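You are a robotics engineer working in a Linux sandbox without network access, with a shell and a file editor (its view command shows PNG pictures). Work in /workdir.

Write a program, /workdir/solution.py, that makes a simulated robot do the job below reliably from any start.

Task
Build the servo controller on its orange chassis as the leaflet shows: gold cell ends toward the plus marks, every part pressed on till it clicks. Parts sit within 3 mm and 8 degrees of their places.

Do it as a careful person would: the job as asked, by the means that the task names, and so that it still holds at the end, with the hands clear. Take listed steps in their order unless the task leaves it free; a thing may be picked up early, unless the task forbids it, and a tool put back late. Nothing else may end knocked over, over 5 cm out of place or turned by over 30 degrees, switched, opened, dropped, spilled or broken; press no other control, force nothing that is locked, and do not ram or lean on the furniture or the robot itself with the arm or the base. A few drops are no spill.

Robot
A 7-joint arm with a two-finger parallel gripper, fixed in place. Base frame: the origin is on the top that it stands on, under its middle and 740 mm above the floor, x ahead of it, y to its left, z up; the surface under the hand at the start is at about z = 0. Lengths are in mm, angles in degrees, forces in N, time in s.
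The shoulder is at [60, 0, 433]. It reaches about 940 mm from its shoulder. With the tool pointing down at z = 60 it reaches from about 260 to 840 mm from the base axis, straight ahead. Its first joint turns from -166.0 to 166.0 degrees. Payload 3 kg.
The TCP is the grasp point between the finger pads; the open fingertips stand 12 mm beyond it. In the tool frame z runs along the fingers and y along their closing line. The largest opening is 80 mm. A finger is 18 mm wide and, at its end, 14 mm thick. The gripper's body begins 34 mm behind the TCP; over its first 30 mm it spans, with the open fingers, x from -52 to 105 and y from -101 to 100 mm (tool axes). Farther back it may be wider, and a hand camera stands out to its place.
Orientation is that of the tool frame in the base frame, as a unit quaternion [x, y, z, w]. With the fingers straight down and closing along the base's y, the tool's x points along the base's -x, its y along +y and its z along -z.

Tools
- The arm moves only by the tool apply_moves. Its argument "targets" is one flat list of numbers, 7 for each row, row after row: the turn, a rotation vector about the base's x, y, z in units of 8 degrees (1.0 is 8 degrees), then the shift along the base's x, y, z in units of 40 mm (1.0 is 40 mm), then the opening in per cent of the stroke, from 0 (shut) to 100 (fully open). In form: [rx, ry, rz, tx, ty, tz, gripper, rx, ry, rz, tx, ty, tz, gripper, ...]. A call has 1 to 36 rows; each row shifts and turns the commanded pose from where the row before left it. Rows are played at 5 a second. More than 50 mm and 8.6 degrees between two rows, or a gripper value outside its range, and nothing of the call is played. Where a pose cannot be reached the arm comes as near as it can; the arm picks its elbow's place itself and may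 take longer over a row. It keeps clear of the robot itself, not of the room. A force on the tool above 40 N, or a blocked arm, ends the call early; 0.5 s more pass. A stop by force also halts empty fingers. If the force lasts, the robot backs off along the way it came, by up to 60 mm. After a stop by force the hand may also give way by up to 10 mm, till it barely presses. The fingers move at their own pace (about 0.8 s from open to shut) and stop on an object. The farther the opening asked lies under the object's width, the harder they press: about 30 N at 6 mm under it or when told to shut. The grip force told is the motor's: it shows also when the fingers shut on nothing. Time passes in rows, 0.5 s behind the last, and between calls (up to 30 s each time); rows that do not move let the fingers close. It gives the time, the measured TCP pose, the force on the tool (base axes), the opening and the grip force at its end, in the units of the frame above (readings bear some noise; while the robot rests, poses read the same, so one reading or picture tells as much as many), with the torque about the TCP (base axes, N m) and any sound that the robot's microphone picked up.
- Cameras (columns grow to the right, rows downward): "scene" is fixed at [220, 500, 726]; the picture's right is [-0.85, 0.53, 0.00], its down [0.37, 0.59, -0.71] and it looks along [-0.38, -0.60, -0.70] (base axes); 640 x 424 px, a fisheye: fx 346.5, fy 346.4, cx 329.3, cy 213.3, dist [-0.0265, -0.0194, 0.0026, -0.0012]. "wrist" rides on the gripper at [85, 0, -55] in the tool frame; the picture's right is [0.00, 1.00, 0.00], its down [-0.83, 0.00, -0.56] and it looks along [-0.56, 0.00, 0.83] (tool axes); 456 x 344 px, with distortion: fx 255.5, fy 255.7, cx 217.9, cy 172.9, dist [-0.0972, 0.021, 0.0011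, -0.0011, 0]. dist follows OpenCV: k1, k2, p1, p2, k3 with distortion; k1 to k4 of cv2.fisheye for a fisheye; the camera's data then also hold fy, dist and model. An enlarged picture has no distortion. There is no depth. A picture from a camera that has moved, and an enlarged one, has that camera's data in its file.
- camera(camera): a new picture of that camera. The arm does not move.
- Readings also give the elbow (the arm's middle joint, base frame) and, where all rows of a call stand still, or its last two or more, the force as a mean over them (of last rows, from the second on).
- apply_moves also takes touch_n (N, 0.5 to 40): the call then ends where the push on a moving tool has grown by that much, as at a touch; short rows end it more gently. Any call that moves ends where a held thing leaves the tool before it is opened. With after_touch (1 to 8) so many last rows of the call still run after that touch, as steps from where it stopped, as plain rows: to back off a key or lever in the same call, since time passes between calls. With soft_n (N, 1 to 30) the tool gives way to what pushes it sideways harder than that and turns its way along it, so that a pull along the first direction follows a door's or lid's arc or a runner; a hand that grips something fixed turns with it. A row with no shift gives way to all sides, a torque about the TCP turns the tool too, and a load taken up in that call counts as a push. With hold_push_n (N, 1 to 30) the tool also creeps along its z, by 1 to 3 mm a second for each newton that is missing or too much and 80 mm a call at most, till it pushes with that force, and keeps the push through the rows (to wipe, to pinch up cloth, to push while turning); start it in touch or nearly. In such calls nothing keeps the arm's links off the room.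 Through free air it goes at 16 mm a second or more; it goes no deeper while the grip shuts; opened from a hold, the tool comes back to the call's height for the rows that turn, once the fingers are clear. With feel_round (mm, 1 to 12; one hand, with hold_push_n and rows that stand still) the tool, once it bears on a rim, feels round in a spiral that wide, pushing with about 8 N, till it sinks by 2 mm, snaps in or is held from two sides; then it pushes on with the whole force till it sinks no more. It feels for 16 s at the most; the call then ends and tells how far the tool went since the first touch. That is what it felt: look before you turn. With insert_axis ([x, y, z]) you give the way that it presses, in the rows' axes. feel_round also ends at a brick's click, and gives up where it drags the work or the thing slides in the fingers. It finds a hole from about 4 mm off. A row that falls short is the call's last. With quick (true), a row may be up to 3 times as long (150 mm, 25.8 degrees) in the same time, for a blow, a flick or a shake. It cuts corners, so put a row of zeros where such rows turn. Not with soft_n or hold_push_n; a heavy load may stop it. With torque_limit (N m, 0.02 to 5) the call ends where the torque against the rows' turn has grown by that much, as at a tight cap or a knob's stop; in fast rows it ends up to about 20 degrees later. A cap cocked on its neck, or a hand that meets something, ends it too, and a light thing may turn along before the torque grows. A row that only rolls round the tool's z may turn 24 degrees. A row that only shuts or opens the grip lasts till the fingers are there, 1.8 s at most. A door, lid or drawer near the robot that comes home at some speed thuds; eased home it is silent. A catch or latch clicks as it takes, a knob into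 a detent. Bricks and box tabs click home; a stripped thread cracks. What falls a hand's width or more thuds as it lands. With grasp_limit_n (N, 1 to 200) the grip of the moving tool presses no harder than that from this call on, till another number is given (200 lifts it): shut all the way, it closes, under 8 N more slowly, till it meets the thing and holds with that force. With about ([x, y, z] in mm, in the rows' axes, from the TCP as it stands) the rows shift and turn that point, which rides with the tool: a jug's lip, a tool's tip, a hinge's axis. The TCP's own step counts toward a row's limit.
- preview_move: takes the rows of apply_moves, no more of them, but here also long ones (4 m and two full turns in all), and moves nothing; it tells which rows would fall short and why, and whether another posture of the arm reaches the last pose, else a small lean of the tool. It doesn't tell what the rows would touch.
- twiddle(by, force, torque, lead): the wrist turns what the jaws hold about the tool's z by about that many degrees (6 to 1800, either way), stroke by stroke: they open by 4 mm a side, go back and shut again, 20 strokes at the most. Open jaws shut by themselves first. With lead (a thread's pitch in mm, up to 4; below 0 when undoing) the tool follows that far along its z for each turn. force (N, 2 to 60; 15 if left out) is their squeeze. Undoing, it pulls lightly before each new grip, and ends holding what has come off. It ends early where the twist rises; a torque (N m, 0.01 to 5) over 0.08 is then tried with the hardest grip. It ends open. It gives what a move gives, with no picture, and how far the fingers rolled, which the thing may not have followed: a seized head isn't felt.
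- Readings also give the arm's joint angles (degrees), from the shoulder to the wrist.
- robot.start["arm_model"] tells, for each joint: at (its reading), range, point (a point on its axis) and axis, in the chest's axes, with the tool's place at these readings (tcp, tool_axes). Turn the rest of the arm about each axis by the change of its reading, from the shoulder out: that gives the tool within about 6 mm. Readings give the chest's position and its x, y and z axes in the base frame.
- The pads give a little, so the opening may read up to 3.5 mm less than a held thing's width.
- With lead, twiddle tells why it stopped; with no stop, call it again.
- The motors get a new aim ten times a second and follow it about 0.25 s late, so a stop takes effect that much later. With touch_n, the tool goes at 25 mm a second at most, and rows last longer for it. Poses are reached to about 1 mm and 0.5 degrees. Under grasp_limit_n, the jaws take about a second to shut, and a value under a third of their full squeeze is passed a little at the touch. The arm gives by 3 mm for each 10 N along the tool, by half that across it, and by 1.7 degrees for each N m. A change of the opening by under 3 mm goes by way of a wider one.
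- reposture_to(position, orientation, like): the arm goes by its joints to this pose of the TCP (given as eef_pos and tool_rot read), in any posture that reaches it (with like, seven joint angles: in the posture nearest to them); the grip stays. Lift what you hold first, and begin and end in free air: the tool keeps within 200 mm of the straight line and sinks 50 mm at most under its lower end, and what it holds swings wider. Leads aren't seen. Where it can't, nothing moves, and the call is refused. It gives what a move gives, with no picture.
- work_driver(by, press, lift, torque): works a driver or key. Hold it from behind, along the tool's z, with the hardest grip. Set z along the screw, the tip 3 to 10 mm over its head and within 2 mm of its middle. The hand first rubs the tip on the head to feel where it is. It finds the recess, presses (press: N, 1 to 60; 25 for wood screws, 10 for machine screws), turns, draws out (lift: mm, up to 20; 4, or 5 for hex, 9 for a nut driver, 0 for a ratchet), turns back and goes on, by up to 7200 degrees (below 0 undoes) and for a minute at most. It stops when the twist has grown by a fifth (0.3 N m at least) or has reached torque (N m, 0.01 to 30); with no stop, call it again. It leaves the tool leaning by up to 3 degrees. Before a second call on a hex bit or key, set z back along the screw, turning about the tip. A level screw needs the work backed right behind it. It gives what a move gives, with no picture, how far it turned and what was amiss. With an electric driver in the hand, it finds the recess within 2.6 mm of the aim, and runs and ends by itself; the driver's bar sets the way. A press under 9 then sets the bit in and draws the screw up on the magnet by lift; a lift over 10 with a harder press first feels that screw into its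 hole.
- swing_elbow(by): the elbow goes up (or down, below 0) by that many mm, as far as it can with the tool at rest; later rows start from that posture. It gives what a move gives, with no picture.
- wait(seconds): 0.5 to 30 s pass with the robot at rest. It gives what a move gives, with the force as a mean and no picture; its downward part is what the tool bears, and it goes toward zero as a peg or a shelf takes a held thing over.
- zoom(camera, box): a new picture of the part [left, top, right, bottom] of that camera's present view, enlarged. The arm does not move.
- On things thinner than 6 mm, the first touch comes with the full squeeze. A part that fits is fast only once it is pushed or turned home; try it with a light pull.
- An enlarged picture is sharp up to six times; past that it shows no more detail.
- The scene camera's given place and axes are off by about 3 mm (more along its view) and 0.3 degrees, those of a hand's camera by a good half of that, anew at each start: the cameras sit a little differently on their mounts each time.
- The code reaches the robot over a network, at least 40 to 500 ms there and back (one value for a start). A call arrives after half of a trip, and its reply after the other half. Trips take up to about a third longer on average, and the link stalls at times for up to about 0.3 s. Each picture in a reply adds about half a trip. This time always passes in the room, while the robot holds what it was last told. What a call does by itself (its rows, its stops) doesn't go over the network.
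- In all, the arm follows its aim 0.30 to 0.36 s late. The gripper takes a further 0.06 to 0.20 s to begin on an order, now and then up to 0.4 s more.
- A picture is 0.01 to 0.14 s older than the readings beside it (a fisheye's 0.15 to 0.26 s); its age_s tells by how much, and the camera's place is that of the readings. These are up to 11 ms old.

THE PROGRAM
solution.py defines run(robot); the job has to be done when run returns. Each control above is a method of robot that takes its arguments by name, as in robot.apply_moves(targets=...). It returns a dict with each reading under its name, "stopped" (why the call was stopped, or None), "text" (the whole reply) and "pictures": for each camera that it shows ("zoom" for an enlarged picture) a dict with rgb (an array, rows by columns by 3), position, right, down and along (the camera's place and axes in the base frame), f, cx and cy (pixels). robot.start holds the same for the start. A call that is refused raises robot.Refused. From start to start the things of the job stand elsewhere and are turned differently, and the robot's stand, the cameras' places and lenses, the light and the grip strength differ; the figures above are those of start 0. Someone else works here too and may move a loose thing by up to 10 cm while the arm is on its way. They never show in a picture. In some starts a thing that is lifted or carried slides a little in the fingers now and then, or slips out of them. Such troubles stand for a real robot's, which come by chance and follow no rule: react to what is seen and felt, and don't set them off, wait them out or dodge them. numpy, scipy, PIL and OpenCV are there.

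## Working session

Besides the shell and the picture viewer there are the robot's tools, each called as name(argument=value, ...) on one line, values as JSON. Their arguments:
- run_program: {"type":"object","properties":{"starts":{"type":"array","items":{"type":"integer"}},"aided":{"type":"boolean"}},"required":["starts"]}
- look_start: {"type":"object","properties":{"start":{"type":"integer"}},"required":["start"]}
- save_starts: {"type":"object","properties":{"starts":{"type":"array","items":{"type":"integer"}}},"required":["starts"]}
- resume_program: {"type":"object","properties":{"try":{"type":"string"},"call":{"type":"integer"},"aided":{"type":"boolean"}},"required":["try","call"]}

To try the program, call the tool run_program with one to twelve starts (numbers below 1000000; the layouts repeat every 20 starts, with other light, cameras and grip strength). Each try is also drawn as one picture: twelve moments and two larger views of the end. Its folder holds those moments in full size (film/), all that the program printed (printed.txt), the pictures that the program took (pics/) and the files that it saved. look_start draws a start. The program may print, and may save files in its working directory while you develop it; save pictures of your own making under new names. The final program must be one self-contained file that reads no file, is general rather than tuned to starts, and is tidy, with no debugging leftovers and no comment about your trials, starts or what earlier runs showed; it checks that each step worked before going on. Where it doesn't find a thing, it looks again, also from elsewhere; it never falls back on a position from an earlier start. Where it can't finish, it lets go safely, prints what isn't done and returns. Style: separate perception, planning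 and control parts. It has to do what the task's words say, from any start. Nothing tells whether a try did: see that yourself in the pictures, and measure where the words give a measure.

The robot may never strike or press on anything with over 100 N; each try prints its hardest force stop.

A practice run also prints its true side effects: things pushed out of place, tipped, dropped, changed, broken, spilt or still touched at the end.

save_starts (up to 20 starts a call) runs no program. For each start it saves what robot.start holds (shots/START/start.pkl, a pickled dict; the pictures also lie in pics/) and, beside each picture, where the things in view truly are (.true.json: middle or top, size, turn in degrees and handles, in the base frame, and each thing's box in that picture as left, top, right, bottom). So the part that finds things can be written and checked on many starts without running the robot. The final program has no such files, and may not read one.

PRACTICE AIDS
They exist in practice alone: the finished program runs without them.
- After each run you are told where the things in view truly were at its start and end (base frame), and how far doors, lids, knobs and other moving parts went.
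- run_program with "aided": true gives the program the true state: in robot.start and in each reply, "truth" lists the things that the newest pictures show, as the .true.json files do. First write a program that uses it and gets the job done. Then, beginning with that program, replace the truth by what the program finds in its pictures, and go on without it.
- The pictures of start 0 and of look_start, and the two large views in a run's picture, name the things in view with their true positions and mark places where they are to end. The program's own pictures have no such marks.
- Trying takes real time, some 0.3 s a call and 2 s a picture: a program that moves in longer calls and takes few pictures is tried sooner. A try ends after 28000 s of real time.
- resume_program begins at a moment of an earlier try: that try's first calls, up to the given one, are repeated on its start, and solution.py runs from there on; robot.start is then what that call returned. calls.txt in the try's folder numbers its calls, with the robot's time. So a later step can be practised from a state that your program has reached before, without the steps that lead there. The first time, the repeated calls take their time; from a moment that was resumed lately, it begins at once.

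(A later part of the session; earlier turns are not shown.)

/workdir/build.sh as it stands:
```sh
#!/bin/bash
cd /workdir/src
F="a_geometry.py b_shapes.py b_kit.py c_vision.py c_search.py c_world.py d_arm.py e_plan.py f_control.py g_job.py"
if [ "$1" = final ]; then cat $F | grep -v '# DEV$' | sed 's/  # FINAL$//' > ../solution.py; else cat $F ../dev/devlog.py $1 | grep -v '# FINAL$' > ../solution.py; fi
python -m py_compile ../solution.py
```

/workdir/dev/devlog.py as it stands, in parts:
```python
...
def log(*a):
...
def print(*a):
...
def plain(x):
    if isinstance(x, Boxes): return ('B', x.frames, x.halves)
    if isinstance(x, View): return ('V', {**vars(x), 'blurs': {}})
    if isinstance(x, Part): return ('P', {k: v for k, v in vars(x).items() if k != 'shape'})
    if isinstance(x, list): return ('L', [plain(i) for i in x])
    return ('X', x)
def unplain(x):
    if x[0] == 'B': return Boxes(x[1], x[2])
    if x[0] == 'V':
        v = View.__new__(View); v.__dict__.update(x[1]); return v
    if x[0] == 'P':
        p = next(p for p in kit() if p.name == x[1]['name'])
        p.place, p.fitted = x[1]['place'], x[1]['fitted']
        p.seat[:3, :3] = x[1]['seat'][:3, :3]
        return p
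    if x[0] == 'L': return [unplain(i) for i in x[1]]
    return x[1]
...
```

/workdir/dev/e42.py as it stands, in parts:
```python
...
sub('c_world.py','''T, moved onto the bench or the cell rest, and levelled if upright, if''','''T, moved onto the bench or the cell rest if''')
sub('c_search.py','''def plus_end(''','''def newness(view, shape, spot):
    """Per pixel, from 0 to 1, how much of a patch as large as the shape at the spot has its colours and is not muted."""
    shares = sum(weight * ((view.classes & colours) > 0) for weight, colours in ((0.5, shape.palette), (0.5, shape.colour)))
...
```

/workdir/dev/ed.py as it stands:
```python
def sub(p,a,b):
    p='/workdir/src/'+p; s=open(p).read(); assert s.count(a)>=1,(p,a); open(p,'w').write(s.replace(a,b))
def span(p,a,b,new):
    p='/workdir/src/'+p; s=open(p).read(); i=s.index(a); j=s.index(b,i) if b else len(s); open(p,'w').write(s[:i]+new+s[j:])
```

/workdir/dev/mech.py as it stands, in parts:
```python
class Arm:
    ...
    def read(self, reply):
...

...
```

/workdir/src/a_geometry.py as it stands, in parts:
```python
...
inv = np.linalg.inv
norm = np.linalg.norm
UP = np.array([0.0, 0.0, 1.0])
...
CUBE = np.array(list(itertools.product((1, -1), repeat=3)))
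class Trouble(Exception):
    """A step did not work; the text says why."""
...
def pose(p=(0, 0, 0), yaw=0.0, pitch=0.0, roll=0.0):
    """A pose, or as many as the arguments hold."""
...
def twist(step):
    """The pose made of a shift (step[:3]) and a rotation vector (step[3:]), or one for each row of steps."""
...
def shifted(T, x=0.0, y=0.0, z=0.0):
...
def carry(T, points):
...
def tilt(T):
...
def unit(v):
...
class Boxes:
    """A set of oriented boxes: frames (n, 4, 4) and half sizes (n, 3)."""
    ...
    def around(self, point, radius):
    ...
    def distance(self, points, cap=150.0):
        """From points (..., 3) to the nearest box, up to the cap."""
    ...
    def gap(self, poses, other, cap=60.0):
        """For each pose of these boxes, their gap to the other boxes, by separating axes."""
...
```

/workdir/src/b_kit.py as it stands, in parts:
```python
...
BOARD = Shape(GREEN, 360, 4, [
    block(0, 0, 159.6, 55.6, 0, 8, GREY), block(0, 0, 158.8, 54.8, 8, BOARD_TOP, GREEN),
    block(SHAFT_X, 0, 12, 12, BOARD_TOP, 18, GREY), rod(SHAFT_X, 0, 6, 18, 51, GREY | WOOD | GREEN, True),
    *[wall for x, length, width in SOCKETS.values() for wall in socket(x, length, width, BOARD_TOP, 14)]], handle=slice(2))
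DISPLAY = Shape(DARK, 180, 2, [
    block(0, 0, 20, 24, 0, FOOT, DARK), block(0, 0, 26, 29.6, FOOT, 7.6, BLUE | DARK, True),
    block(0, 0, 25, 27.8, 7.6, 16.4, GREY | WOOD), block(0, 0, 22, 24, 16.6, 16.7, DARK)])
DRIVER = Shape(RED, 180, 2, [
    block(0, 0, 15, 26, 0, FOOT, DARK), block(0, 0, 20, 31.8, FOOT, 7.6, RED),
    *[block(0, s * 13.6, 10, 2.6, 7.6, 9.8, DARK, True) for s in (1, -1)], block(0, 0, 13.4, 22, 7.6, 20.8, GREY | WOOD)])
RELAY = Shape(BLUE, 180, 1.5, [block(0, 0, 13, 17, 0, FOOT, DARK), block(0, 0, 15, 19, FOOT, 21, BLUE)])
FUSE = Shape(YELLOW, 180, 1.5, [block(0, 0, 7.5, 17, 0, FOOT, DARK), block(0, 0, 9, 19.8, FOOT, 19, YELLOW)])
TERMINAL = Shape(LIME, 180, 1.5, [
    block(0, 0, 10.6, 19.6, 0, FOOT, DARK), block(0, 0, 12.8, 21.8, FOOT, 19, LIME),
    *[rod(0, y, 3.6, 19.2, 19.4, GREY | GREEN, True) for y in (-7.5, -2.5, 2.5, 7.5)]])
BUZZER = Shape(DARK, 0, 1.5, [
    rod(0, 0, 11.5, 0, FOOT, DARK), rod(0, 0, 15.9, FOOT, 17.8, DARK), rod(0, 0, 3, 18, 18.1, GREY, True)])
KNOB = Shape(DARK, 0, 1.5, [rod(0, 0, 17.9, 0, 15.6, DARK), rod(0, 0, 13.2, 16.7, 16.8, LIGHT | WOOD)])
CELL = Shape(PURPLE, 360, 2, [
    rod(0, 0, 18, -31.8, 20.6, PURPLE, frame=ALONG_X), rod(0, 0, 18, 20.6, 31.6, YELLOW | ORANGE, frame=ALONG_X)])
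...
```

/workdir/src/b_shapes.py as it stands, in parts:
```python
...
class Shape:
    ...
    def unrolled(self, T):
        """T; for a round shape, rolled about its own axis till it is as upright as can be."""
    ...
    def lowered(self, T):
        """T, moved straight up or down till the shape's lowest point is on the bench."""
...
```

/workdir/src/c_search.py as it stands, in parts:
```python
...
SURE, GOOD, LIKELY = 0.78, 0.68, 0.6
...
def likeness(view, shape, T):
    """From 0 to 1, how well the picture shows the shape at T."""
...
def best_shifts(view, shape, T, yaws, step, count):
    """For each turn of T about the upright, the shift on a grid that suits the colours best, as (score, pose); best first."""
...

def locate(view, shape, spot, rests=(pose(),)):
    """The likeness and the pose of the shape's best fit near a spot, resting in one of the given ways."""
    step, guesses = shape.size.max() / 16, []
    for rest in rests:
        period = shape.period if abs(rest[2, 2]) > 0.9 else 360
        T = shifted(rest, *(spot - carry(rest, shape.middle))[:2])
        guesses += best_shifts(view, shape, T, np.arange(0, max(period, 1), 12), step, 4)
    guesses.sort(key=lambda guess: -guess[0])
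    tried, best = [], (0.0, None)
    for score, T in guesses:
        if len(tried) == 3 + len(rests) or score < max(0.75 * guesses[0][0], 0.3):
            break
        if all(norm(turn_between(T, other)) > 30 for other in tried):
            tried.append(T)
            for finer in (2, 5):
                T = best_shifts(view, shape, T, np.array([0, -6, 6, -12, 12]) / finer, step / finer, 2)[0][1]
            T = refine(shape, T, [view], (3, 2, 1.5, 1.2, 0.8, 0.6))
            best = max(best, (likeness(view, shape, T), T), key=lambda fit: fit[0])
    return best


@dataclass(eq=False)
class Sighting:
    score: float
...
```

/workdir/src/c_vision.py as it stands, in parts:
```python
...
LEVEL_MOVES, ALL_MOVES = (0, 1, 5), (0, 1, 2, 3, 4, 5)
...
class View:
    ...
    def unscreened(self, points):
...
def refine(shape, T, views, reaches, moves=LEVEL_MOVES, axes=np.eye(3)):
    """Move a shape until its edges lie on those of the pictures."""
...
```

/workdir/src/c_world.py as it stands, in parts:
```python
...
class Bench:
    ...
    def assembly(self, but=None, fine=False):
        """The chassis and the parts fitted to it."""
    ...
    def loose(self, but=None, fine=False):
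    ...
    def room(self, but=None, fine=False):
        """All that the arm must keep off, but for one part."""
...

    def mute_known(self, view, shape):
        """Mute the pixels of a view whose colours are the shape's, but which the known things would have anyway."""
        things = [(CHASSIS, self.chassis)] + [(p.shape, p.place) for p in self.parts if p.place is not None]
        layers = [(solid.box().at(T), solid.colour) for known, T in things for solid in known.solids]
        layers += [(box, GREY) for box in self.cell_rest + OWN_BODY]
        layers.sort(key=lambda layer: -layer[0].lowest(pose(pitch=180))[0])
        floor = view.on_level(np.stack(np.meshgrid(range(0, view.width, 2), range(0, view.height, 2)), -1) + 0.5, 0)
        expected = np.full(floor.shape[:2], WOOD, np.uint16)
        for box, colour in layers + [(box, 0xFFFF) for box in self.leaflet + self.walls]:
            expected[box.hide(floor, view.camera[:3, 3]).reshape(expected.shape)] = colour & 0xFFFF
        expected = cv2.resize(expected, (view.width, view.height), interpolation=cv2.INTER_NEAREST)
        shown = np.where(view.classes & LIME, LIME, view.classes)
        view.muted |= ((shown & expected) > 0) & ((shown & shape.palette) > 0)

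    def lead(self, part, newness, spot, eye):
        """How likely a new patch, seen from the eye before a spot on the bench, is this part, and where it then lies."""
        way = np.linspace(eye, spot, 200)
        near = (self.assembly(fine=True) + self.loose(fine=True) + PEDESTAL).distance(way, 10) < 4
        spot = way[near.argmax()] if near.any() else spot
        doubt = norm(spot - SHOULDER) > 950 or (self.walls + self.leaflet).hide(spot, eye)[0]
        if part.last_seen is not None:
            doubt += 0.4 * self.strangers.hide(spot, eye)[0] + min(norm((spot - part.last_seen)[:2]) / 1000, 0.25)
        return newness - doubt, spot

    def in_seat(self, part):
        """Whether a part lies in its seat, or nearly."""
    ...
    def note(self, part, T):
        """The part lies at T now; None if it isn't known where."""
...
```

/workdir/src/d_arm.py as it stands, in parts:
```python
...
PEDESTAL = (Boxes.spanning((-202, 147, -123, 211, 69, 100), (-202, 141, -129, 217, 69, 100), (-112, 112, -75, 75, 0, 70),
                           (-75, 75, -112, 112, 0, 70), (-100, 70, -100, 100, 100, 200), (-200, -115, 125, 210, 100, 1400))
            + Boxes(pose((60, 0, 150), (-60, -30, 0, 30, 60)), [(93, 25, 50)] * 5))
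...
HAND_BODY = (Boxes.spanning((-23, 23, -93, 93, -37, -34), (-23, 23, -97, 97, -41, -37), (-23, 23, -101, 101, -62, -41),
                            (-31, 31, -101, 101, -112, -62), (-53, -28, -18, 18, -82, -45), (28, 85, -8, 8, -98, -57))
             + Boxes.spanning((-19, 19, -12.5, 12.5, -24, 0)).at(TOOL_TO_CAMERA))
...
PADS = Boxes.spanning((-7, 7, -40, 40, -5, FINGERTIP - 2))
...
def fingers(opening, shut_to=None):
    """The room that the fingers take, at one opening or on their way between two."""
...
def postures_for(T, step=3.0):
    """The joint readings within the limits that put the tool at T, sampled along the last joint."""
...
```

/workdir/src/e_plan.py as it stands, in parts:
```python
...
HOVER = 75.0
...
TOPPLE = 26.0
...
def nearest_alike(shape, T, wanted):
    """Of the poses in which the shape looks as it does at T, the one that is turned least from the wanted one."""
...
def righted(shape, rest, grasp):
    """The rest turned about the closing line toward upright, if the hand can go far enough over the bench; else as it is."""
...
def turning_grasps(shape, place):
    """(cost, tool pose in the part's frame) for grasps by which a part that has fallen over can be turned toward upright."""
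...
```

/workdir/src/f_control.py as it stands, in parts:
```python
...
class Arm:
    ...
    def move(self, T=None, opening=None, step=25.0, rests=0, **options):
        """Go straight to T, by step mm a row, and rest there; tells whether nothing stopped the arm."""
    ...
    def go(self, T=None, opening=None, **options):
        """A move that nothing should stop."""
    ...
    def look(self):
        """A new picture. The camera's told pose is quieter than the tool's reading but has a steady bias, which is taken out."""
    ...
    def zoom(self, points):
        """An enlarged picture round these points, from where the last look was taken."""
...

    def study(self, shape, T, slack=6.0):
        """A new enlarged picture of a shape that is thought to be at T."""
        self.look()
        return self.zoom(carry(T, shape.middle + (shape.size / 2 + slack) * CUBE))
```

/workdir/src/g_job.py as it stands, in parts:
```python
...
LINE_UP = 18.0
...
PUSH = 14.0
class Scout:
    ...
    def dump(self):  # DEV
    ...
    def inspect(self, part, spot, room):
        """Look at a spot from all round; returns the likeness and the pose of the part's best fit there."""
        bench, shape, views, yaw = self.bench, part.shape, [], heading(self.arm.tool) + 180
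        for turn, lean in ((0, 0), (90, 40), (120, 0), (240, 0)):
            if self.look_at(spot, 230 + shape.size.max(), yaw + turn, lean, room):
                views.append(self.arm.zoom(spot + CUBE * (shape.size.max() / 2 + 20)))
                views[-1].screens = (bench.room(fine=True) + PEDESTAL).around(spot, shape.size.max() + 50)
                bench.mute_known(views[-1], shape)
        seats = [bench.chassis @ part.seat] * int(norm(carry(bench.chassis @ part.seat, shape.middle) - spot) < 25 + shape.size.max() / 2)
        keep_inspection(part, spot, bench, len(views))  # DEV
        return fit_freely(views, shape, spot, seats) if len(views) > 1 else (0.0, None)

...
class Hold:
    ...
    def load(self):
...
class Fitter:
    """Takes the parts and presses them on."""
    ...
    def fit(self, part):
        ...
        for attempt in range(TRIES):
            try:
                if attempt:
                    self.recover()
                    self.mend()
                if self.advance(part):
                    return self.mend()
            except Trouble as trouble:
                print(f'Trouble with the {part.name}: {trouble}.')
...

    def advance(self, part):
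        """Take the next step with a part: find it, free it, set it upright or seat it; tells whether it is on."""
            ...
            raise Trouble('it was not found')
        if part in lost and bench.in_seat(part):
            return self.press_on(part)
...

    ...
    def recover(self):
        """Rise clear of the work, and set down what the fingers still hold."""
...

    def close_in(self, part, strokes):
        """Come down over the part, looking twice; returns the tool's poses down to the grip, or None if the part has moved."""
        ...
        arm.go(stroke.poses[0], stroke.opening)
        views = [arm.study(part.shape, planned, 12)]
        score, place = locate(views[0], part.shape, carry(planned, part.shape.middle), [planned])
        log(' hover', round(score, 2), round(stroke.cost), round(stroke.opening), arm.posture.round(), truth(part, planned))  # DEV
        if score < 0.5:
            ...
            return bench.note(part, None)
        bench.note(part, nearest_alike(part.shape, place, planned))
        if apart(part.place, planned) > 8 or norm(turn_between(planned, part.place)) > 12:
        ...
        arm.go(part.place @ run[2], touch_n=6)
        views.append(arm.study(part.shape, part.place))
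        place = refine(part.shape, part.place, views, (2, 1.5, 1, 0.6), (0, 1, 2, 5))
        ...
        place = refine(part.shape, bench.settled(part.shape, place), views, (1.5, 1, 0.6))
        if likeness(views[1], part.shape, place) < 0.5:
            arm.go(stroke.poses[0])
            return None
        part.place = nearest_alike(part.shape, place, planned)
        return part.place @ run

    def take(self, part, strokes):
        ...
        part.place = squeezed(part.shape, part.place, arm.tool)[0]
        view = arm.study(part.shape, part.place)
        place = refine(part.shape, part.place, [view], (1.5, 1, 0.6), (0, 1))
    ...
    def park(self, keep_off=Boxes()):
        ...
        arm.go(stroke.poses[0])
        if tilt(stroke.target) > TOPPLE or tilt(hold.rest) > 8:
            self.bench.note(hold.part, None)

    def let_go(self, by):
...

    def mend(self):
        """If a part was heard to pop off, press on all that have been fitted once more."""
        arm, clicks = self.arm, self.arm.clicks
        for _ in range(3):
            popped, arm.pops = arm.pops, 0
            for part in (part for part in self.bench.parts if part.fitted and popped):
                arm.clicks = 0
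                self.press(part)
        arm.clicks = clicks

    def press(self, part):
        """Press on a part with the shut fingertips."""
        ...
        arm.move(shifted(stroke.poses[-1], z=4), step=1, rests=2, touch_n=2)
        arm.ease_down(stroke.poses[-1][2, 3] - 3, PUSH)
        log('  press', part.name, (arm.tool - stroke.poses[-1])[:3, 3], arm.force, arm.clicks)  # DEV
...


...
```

```bash
cd /workdir/dev; export OMP_NUM_THREADS=1; export PYTHONPATH=.:$PYTHONPATH; cat > e43.py <<'E'
from ed import *
sub('g_job.py','''                if attempt:
                    self.recover()
                    self.mend()
                if self.advance(part):
''','''                if attempt:
                    self.recover()
                if part.fitted or self.advance(part):
''')
sub('g_job.py','if part in lost and bench.in_seat(part):','if part in lost and bench.in_seat(part) and not arm.pops:')
sub('g_job.py','''        if tilt(stroke.target) > TOPPLE or tilt(hold.rest) > 8:
            self.bench.note(hold.part, None)
''','''        self.mend()
        if tilt(hold.rest) > 8:
            self.bench.note(hold.part, None)
''')
span('g_job.py','    def mend(','    def press(','''    def mend(self):
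        """If a part was heard to pop off, press on all that have been fitted once more."""
        arm = self.arm
        for _ in range(3):
            heard = arm.pops
            for part in (part for part in self.bench.parts if part.fitted and heard):
                self.press(part)
                arm.clicks = 0
            arm.pops -= heard

''')
sub('g_job.py','stroke.poses[-1][2, 3] - 3, PUSH','stroke.poses[-1][2, 3] - 7, PUSH')
sub('c_search.py','''@dataclass(eq=False)
class Sighting''','''def relocate(view, shape, T, moves=LEVEL_MOVES):
    """The likeness and the pose of a shape that is thought to be at T; it is taken to have moved only if that fits clearly better."""
    kept = refine(shape, T, [view], (2, 1.5, 1, 0.6), moves)
    score = likeness(view, shape, kept)
    other, moved = (0.0, None) if score > SURE else locate(view, shape, carry(T, shape.middle), T)
    return (other, nearest_alike(shape, moved, T)) if other > max(score + 0.1, 0.5) else (score, kept)


@dataclass(eq=False)
class Sighting''')
span('c_search.py','def locate(','    tried, best','''def locate(view, shape, spot, rest=pose()):
    """The likeness and the pose of the shape's best fit near a spot, resting as given and turned any way."""
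    step, period = shape.size.max() / 16, shape.period if tilt(rest) < 5 else 360
    guesses = best_shifts(view, shape, shifted(rest, *(spot - carry(rest, shape.middle))[:2]), np.arange(0, max(period, 1), 12), step, 4)
''')
sub('c_search.py','len(tried) == 3 + len(rests)','len(tried) == 4')
sub('c_world.py','''    def mute_known(''','''    def screens(self, part, spot):
        """The well-known things that may hide a part at this spot."""
        return (self.assembly(part, True) + self.loose(part, True) + self.cell_rest + PEDESTAL).around(spot, part.shape.size.max() + 70)

    def mute_known(''')
sub('c_world.py','(self.assembly(fine=True) + self.loose(fine=True) + PEDESTAL).distance(way, 10) < 4','self.screens(part, spot).distance(way, 10) < 4')
sub('g_job.py','(bench.room(fine=True) + PEDESTAL).around(spot, shape.size.max() + 50)','bench.screens(part, spot)')
sub('g_job.py','''    def close_in(''','''    def study(self, part, slack=6.0):
        """A new enlarged picture of a part."""
        self.arm.look()
        view = self.arm.zoom(carry(part.place, part.shape.middle + (part.shape.size / 2 + slack) * CUBE))
        view.screens = self.bench.screens(part, part.place[:3, 3])
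        return view

    def close_in(''')
span('f_control.py','''
    def study(''',None,'')
sub('g_job.py','''        views = [arm.study(part.shape, planned, 12)]
        score, place = locate(views[0], part.shape, carry(planned, part.shape.middle), [planned])
''','''        views = [self.study(part, 12)]
        score, place = relocate(views[0], part.shape, planned)
''')
sub('g_job.py','bench.note(part, nearest_alike(part.shape, place, planned))','bench.note(part, place)')
sub('g_job.py','views.append(arm.study(part.shape, part.place))','views.append(self.study(part))')
sub('g_job.py','''        if likeness(views[1], part.shape, place) < 0.5:
            arm.go(stroke.poses[0])
            return None
        part.place = nearest_alike(part.shape, place, planned)
        return part.place @ run
''','''        if likeness(views[1], part.shape, place) < 0.5 and views[1].unscreened(carry(place, part.shape.middle))[0]:
            arm.go(stroke.poses[0])
            return bench.note(part, place if score > GOOD else None)
        part.place = place
        return place @ run
''')
span('g_job.py','        view = arm.study(part.shape, part.place)','''        log('  shut\'''','''        view = self.study(part)
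        _, place = relocate(view, part.shape, part.place, (0, 1))
''')
sub('c_search.py','''    kept = refine(shape, T, [view], (2, 1.5, 1, 0.6), moves)''','''    kept = refine(shape, T, [view], (1.5, 1.5, 1, 0.6), moves)''')
E
python e43.py; cat > drops.py <<'E'
DROP_SEED, DROP_LOW, DROP_PARTS = 0, 0.3, None
TRIES = 8
_way_in = Fitter.find_way_in
DROPPED = set()
def dropping(self, part, goal):
    if part.name in DROPPED or (DROP_PARTS and part.name not in DROP_PARTS):
        return _way_in(self, part, goal)
    DROPPED.add(part.name)
    arm, rng = self.arm, np.random.default_rng([DROP_SEED, len(DROPPED), int(abs(goal[0, 3]))])
    if rng.random() < DROP_LOW:
        arm.move(shifted(goal, *rng.normal(0, 1.2, 2), LINE_UP - rng.uniform(0, 4)), touch_n=3); mode = 'low'
        arm.move(opening=arm.width + 5, rests=2)
    else:
        arm.move(shifted(goal, z=HOVER)); mode = 'high'
        hand = HAND_BODY + fingers(arm.width + 8) + self.hold.load
        for _ in range(200):
            T = shifted(goal, *rng.normal(0, 75, 2), HOVER + rng.uniform(-5, 25)) @ twist(np.r_[0, 0, 0, rng.normal(0, 9, 3)])
            if hand.gap(T, self.bench.room() + PEDESTAL)[0] > 12 and len(postures_for(T)) and norm(postures_for(T) - arm.posture, axis=1).min() < 45 and norm(T[:2, 3] - (60, 0)) > norm(goal[:2, 3] - (60, 0)) - 15: break
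        else: T = arm.aim
        arm.move(T, step=15, touch_n=5)
        arm.move(shifted(arm.aim, *unit(goal[:2, 3] - T[:2, 3]) * 18), opening=arm.width + 8, step=6)
    log('DROP', part.name, mode, carry(inv(self.bench.chassis), arm.tool[:3, 3]))
    arm.move(opening=0, rests=3)
    raise Trouble('dropped on purpose')
Fitter.find_way_in = dropping
_fit = Fitter.fit
def fit(self, part):
    try: _fit(self, part)
    except Trouble as t:
        print('GAVE UP', t); self.recover(); self.scout.dump()
        if part.shape is BOARD: raise
        self.bench.parts = [p for p in self.bench.parts if p is not part]
Fitter.fit = fit
E
sed -i "s/self.arm.look(); log('TRUTH'.*# DEV/self.arm.look(); log('TRUTH', [(t['name'], carry(inv(self.bench.chassis), t['centre']), t['tilt']) for t in (W[0].truth or []) if not any(p.place is not None and norm(carry(p.place, p.shape.middle) - t['centre']) < 4 for p in self.bench.parts) and norm(carry(inv(self.bench.chassis), t['centre'])) < 300 and 'rest' not in t['name'] and 'leaf' not in t['name'] and 'chassis' not in t['name']])  # DEV/" ../src/g_job.py; cd ..; ./build.sh ../dev/drops.py; python - <<'E'
import json
t=json.load(open('/workdir/shots/0/'+[f for f in __import__('os').listdir('/workdir/shots/0') if 'true' in f][0])) if any('true' in f for f in __import__('os').listdir('/workdir/shots/0')) else None
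print(str(t)[:900])
E
```

```text
None
```

```bash
cd /workdir/dev; export OMP_NUM_THREADS=1; export PYTHONPATH=.:$PYTHONPATH; cat > t33.py <<'E'
from lib import *
import time
for name,shape,rests in (('display',DISPLAY,[(90,0),(0,90),(180,0)]),('driver',DRIVER,[(104,0),(0,110),(180,0)]),('relay',RELAY,[(90,0),(0,90),(180,0)]),('fuse',FUSE,[(90,0),(0,90),(180,0)]),('term',TERMINAL,[(90,0),(0,90),(180,0)]),('buzzer',BUZZER,[(90,20),(180,0)]),('knob',KNOB,[(90,0),(180,0)]),('cell',CELL,[(90,0)]),('board',BOARD,[(0,90),(160,0)])):
    for pitch,roll in rests:
        T=shape.lowered(shape.unrolled(pose((400,0,0),20,pitch,roll))); t=time.time(); g=turning_grasps(shape,T); s=f'{name} {pitch},{roll} n {len(g)} t {time.time()-t:.1f}'
        seen=set()
        for c,G in g:
            tool=T@G; up=tool[2,0]>0
            if up in seen: continue
            seen.add(up); R=righted(shape,T,G)
            s+=f' | cost {c:.0f} lean {180-tilt(tool):.0f}{"U" if up else "D"}>{180-tilt(R@G):.0f} bite {-PADS.gap(G,shape.core)[0]:.1f} tilt {tilt(R):.0f}'
        print(s)
E
python t33.py
```

```text
display 90,0 n 10 t 0.4 | cost 12 lean 33D>51 bite 11.1 tilt 6 | cost 12 lean 51U>33 bite 9.2 tilt 6
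display 0,90 n 10 t 0.4 | cost 7 lean 51U>36 bite 7.2 tilt 3 | cost 7 lean 33D>54 bite 7.1 tilt 3
display 180,0 n 40 t 0.8 | cost 1 lean 33D>57 bite 8.2 tilt 90 | cost 1 lean 51U>39 bite 8.3 tilt 90
driver 104,0 n 10 t 0.4 | cost 4 lean 33D>57 bite 6.6 tilt 14 | cost 6 lean 51U>36 bite 9.3 tilt 17
driver 0,110 n 10 t 0.4 | cost 1 lean 33D>57 bite 8.7 tilt 20 | cost 1 lean 51U>39 bite 8.0 tilt 20
driver 180,0 n 40 t 0.8 | cost 1 lean 33D>57 bite 13.8 tilt 90 | cost 1 lean 51U>39 bite 13.3 tilt 90
relay 90,0 n 10 t 0.4 | cost 12 lean 33D>51 bite 7.6 tilt 6 | cost 12 lean 51U>33 bite 7.0 tilt 6
relay 0,90 n 10 t 0.4 | cost 7 lean 33D>54 bite 8.3 tilt 3 | cost 7 lean 51U>36 bite 8.0 tilt 3
relay 180,0 n 40 t 0.7 | cost 7 lean 51U>36 bite 8.4 tilt 93 | cost 7 lean 33D>54 bite 8.3 tilt 93
fuse 90,0 n 10 t 0.3 | cost 42 lean 33D>51 bite 2.0 tilt 6 | cost 42 lean 51U>33 bite 2.0 tilt 6
fuse 0,90 n 10 t 0.4 | cost 7 lean 51U>36 bite 7.7 tilt 3 | cost 7 lean 33D>54 bite 8.3 tilt 3
fuse 180,0 n 40 t 0.7 | cost 7 lean 51U>36 bite 7.5 tilt 93 | cost 7 lean 33D>54 bite 8.4 tilt 93
term 90,0 n 10 t 0.3 | cost 20 lean 51U>33 bite 5.8 tilt 6 | cost 22 lean 33D>51 bite 5.3 tilt 6
term 0,90 n 10 t 0.4 | cost 7 lean 51U>36 bite 8.6 tilt 3 | cost 7 lean 33D>54 bite 8.5 tilt 3
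term 180,0 n 40 t 0.7 | cost 6 lean 51U>36 bite 10.1 tilt 93 | cost 7 lean 33D>54 bite 10.4 tilt 93
buzzer 90,20 n 10 t 0.2 | cost 37 lean 51U>33 bite 2.9 tilt 6 | cost 39 lean 33D>51 bite 2.6 tilt 6
buzzer 180,0 n 120 t 1.6 | cost 31 lean 51U>33 bite 3.9 tilt 96 | cost 31 lean 33D>48 bite 4.8 tilt 99
knob 90,0 n 10 t 0.2 | cost 31 lean 51U>33 bite 3.9 tilt 6 | cost 36 lean 33D>51 bite 3.0 tilt 6
knob 180,0 n 120 t 1.5 | cost 27 lean 33D>51 bite 4.5 tilt 96 | cost 36 lean 51U>33 bite 3.1 tilt 96
cell 90,0 n 10 t 0.3 | cost 14 lean 51U>33 bite 6.9 tilt 6 | cost 20 lean 33D>48 bite 6.8 tilt 9
board 0,90 n 10 t 0.3 | cost 25 lean 51U>27 bite 7.4 tilt 12 | cost 29 lean 33D>48 bite 5.3 tilt 9
board 160,0 n 0 t 0.2
```

run_program(starts=[52], aided=true)

```text
start 52: the program crashed; ended at 101 s after 99 calls; force stops 0; side effects: none; picture: runs/038_start52/film.png
truly, at the start (base frame, mm): main board middle [628.0, 77.0, 26.0], turned 152.0 degrees; display module middle [349.0, 164.0, 9.0], turned -82.0 degrees; driver module middle [284.0, 65.0, 11.0], turned -29.0 degrees; relay middle [490.0, -66.0, 11.0], turned 170.0 degrees; fuse middle [449.0, -6.0, 10.0], turned -55.0 degrees; terminal block middle [542.0, -76.0, 10.0], turned -158.0 degrees; buzzer middle [441.0, 55.0, 9.0], turned 161.0 degrees; lithium cell middle [-41.0, -156.0, 9.0], turned -53.0 degrees; lithium cell middle [46.0, -215.0, 9.0], turned -177.0 degrees; controller hood middle [146.0, -420.0, 29.0], turned 110.0 degrees; knob middle [-5.0, -294.0, 9.0], turned 99.0 degrees; servo controller leaflet middle [520.0, -308.0, 133.0], turned -135.0 degrees
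truly, at the end (base frame, mm): main board middle [628.0, 77.0, 26.0], turned 152.0 degrees; display module middle [349.0, 164.0, 9.0], turned -82.0 degrees; driver module middle [284.0, 65.0, 11.0], turned -29.0 degrees; relay middle [490.0, -66.0, 11.0], turned 170.0 degrees; fuse middle [449.0, -6.0, 10.0], turned -55.0 degrees; terminal block middle [542.0, -76.0, 10.0], turned -158.0 degrees; buzzer middle [441.0, 55.0, 9.0], turned 161.0 degrees; lithium cell middle [-41.0, -156.0, 9.0], turned -53.0 degrees; lithium cell middle [46.0, -215.0, 9.0], turned -177.0 degrees; controller hood middle [146.0, -420.0, 29.0], turned 110.0 degrees; knob middle [-5.0, -294.0, 9.0], turned 99.0 degrees
Traceback (most recent call last):
  File "solution.py", line 1963, in run
    checkpoint(part, arm, bench)  # DEV
    ~~~~~~~~~~^^^^^^^^^^^^^^^^^^
  File "solution.py", line 2035, in checkpoint
    pickle.dump({'bench': {k: plain(v) for k, v in vars(bench).items()}, 'mount': arm.mount, 'aim': arm.aim, 'opening': arm.opening, 'clicks': arm.clicks, 'biases': arm.camera_biases, 'shades': arm.balance.counts, 'kept': KEPT[0]},
    ~~~~~~~~~~~^^^^^^^^^^^^^^^^^^^^^^^^^^^^^^^^^^^^^^^^^^^^^^^^^^^^^^^^^^^^^^^^^^^^^^^^^^^^^^^^^^^^^^^^^^^^^^^^^^^^^^^^^^^^^^^^^^^^^^^^^^^^^^^^^^^^^^^^^^^^^^^^^^^^^^^^^^^^^^^^^^^^^^^^^^^^^^^^^^^^^^^^^^^^^^^^^^^^^^^^^^^^^^^^^^^^^^^^
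_pickle.PicklingError: Can't pickle <class '<run_path>.Boxes'>: import of module '<run_path>' failed
```

```bash
cd /workdir/dev; python - <<'E'
s=open('devlog.py').read()
s=s.replace("return ('V', {**vars(x), 'blurs': {}})","return ('V', {**vars(x), 'blurs': {}, 'screens': None})")
s=s.replace("v.__dict__.update(x[1]); return v","v.__dict__.update(x[1]); v.screens = Boxes(); v.muted = ~(v.clear > 0); return v")
open('devlog.py','w').write(s)
E
cd ..; ./build.sh ../dev/drops.py
```

```text
(no output)
```

run_program(starts=[52], aided=true)

```text
start 52: the program ran to its end; ended at 6436 s after 3699 calls; force stops 0; side effects: none; picture: runs/039_start52/film.png
truly, at the start (base frame, mm): main board middle [628.0, 77.0, 26.0], turned 152.0 degrees; display module middle [349.0, 164.0, 9.0], turned -82.0 degrees; driver module middle [284.0, 65.0, 11.0], turned -29.0 degrees; relay middle [490.0, -66.0, 11.0], turned 170.0 degrees; fuse middle [449.0, -6.0, 10.0], turned -55.0 degrees; terminal block middle [542.0, -76.0, 10.0], turned -158.0 degrees; buzzer middle [441.0, 55.0, 9.0], turned 161.0 degrees; lithium cell middle [-41.0, -156.0, 9.0], turned -53.0 degrees; lithium cell middle [46.0, -215.0, 9.0], turned -177.0 degrees; controller hood middle [146.0, -420.0, 29.0], turned 110.0 degrees; knob middle [-5.0, -294.0, 9.0], turned 99.0 degrees; servo controller leaflet middle [520.0, -308.0, 133.0], turned -135.0 degrees
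truly, at the end (base frame, mm): main board middle [269.0, -234.0, 47.0], turned -78.0 degrees; display module middle [257.0, -175.0, 57.0], turned -78.0 degrees; driver module middle [263.0, -205.0, 50.0], turned -78.0 degrees; relay middle [268.0, -229.0, 43.0], turned 102.0 degrees; fuse middle [272.0, -250.0, 36.0], turned -78.0 degrees; terminal block middle [276.0, -270.0, 30.0], turned -78.0 degrees; buzzer middle [274.0, -62.0, 32.0], turned 33.0 degrees; lithium cell middle [238.0, -99.0, 36.0], turned -135.0 degrees; lithium cell middle [-67.0, -96.0, 9.0], turned -49.0 degrees; controller hood middle [346.0, 70.0, 43.0], turned -139.0 degrees; knob middle [283.0, -303.0, 52.0], turned 30.0 degrees; joint servo middle [610.0, 211.0, 16.0], turned 51.0 degrees; joint servo middle [654.0, 262.0, 16.0], turned -128.0 degrees; index pin middle [587.0, 311.0, 33.0], turned -135.0 degrees; counterweight middle [700.0, 184.0, 7.0], turned -135.0 degrees; thumb nut middle [541.0, 258.0, 7.0], turned -135.0 degrees
truly, parts that move: forearm link turns from -30 (shut) to 45 (open) degrees: 25 at the start, 25 to 25 on the way, 25 at the end; lower arm link turns from -20 (shut) to 40 (open) degrees: 25 at the start, 25 to 25 on the way, 25 at the end; arm turret turns from -135 (shut) to 45 (open) degrees: -90 at the start, -90 to -90 on the way, -90 at the end
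le with the buzzer: the arm was stopped: the held thing left the tool; the commanded pose is now the measured one.
The buzzer has slipped out of the fingers.
Could not look at [885. 142.]: there is no clear way for the arm
Could not look at [885. 142.]: there is no clear way for the arm
Could not look at [885. 142.]: there is no clear way for the arm
Could not look at [699. 290.]: there is no clear way for the arm
Could not look at [699. 290.]: there is no clear way for the arm
Could not look at [699. 290.]: there is no clear way for the arm
Could not look at [699. 290.]: there is no clear way for the arm
Trouble with the first cell: dropped on purpose.
The first cell has slipped out of the fingers.
Trouble with the first cell: there is no room to take it.
Trouble with the first cell: there is no room to take it.
Trouble with the first cell: there is no room to take it.
Trouble with the first cell: there is no room to take it.
Trouble with the first cell: there is no room to take it.
Trouble with the first cell: there is no room to take it.
GAVE UP the first cell would not go on
Trouble with the second cell: dropped on purpose.
The second cell has slipped out of the fingers.
Trouble with the hood: the arm was stopped: the held thing left the tool; the commanded pose is now the measured one.
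The hood has slipped out of the fingers.
Trouble with the hood: dropped on purpose.
The hood has slipped out of the fingers.
Trouble with the hood: the fingers met something.
Trouble with the hood: the fingers met something.
Trouble with the hood: the fingers met something.
Trouble with the hood: the fingers met something.
Trouble with the hood: the fingers met something.
Trouble with the hood: the fingers met something.
GAVE UP the hood would not go on
Trouble with the knob: dropped on purpose.
The knob has slipped out of the fingers.
Trouble with the knob: another part has popped off.
The knob is not where it was.
Could not look at [656. 264.]: there is no clear way for the arm
Could not look at [656. 264.]: there is no clear way for the arm
Could not look at [656. 264.]: there is no clear way for the arm
Could not look at [  9. 487.]: there is no clear way for the arm
The knob is not where it was.
Could not look at [653. 264.]: there is no clear way for the arm
Could not look at [653. 264.]: there is no clear way for the arm
Trouble with the knob: the fingers met something.
The knob is not where it was.
GAVE UP the knob would not go on
The servo controller is built.
```

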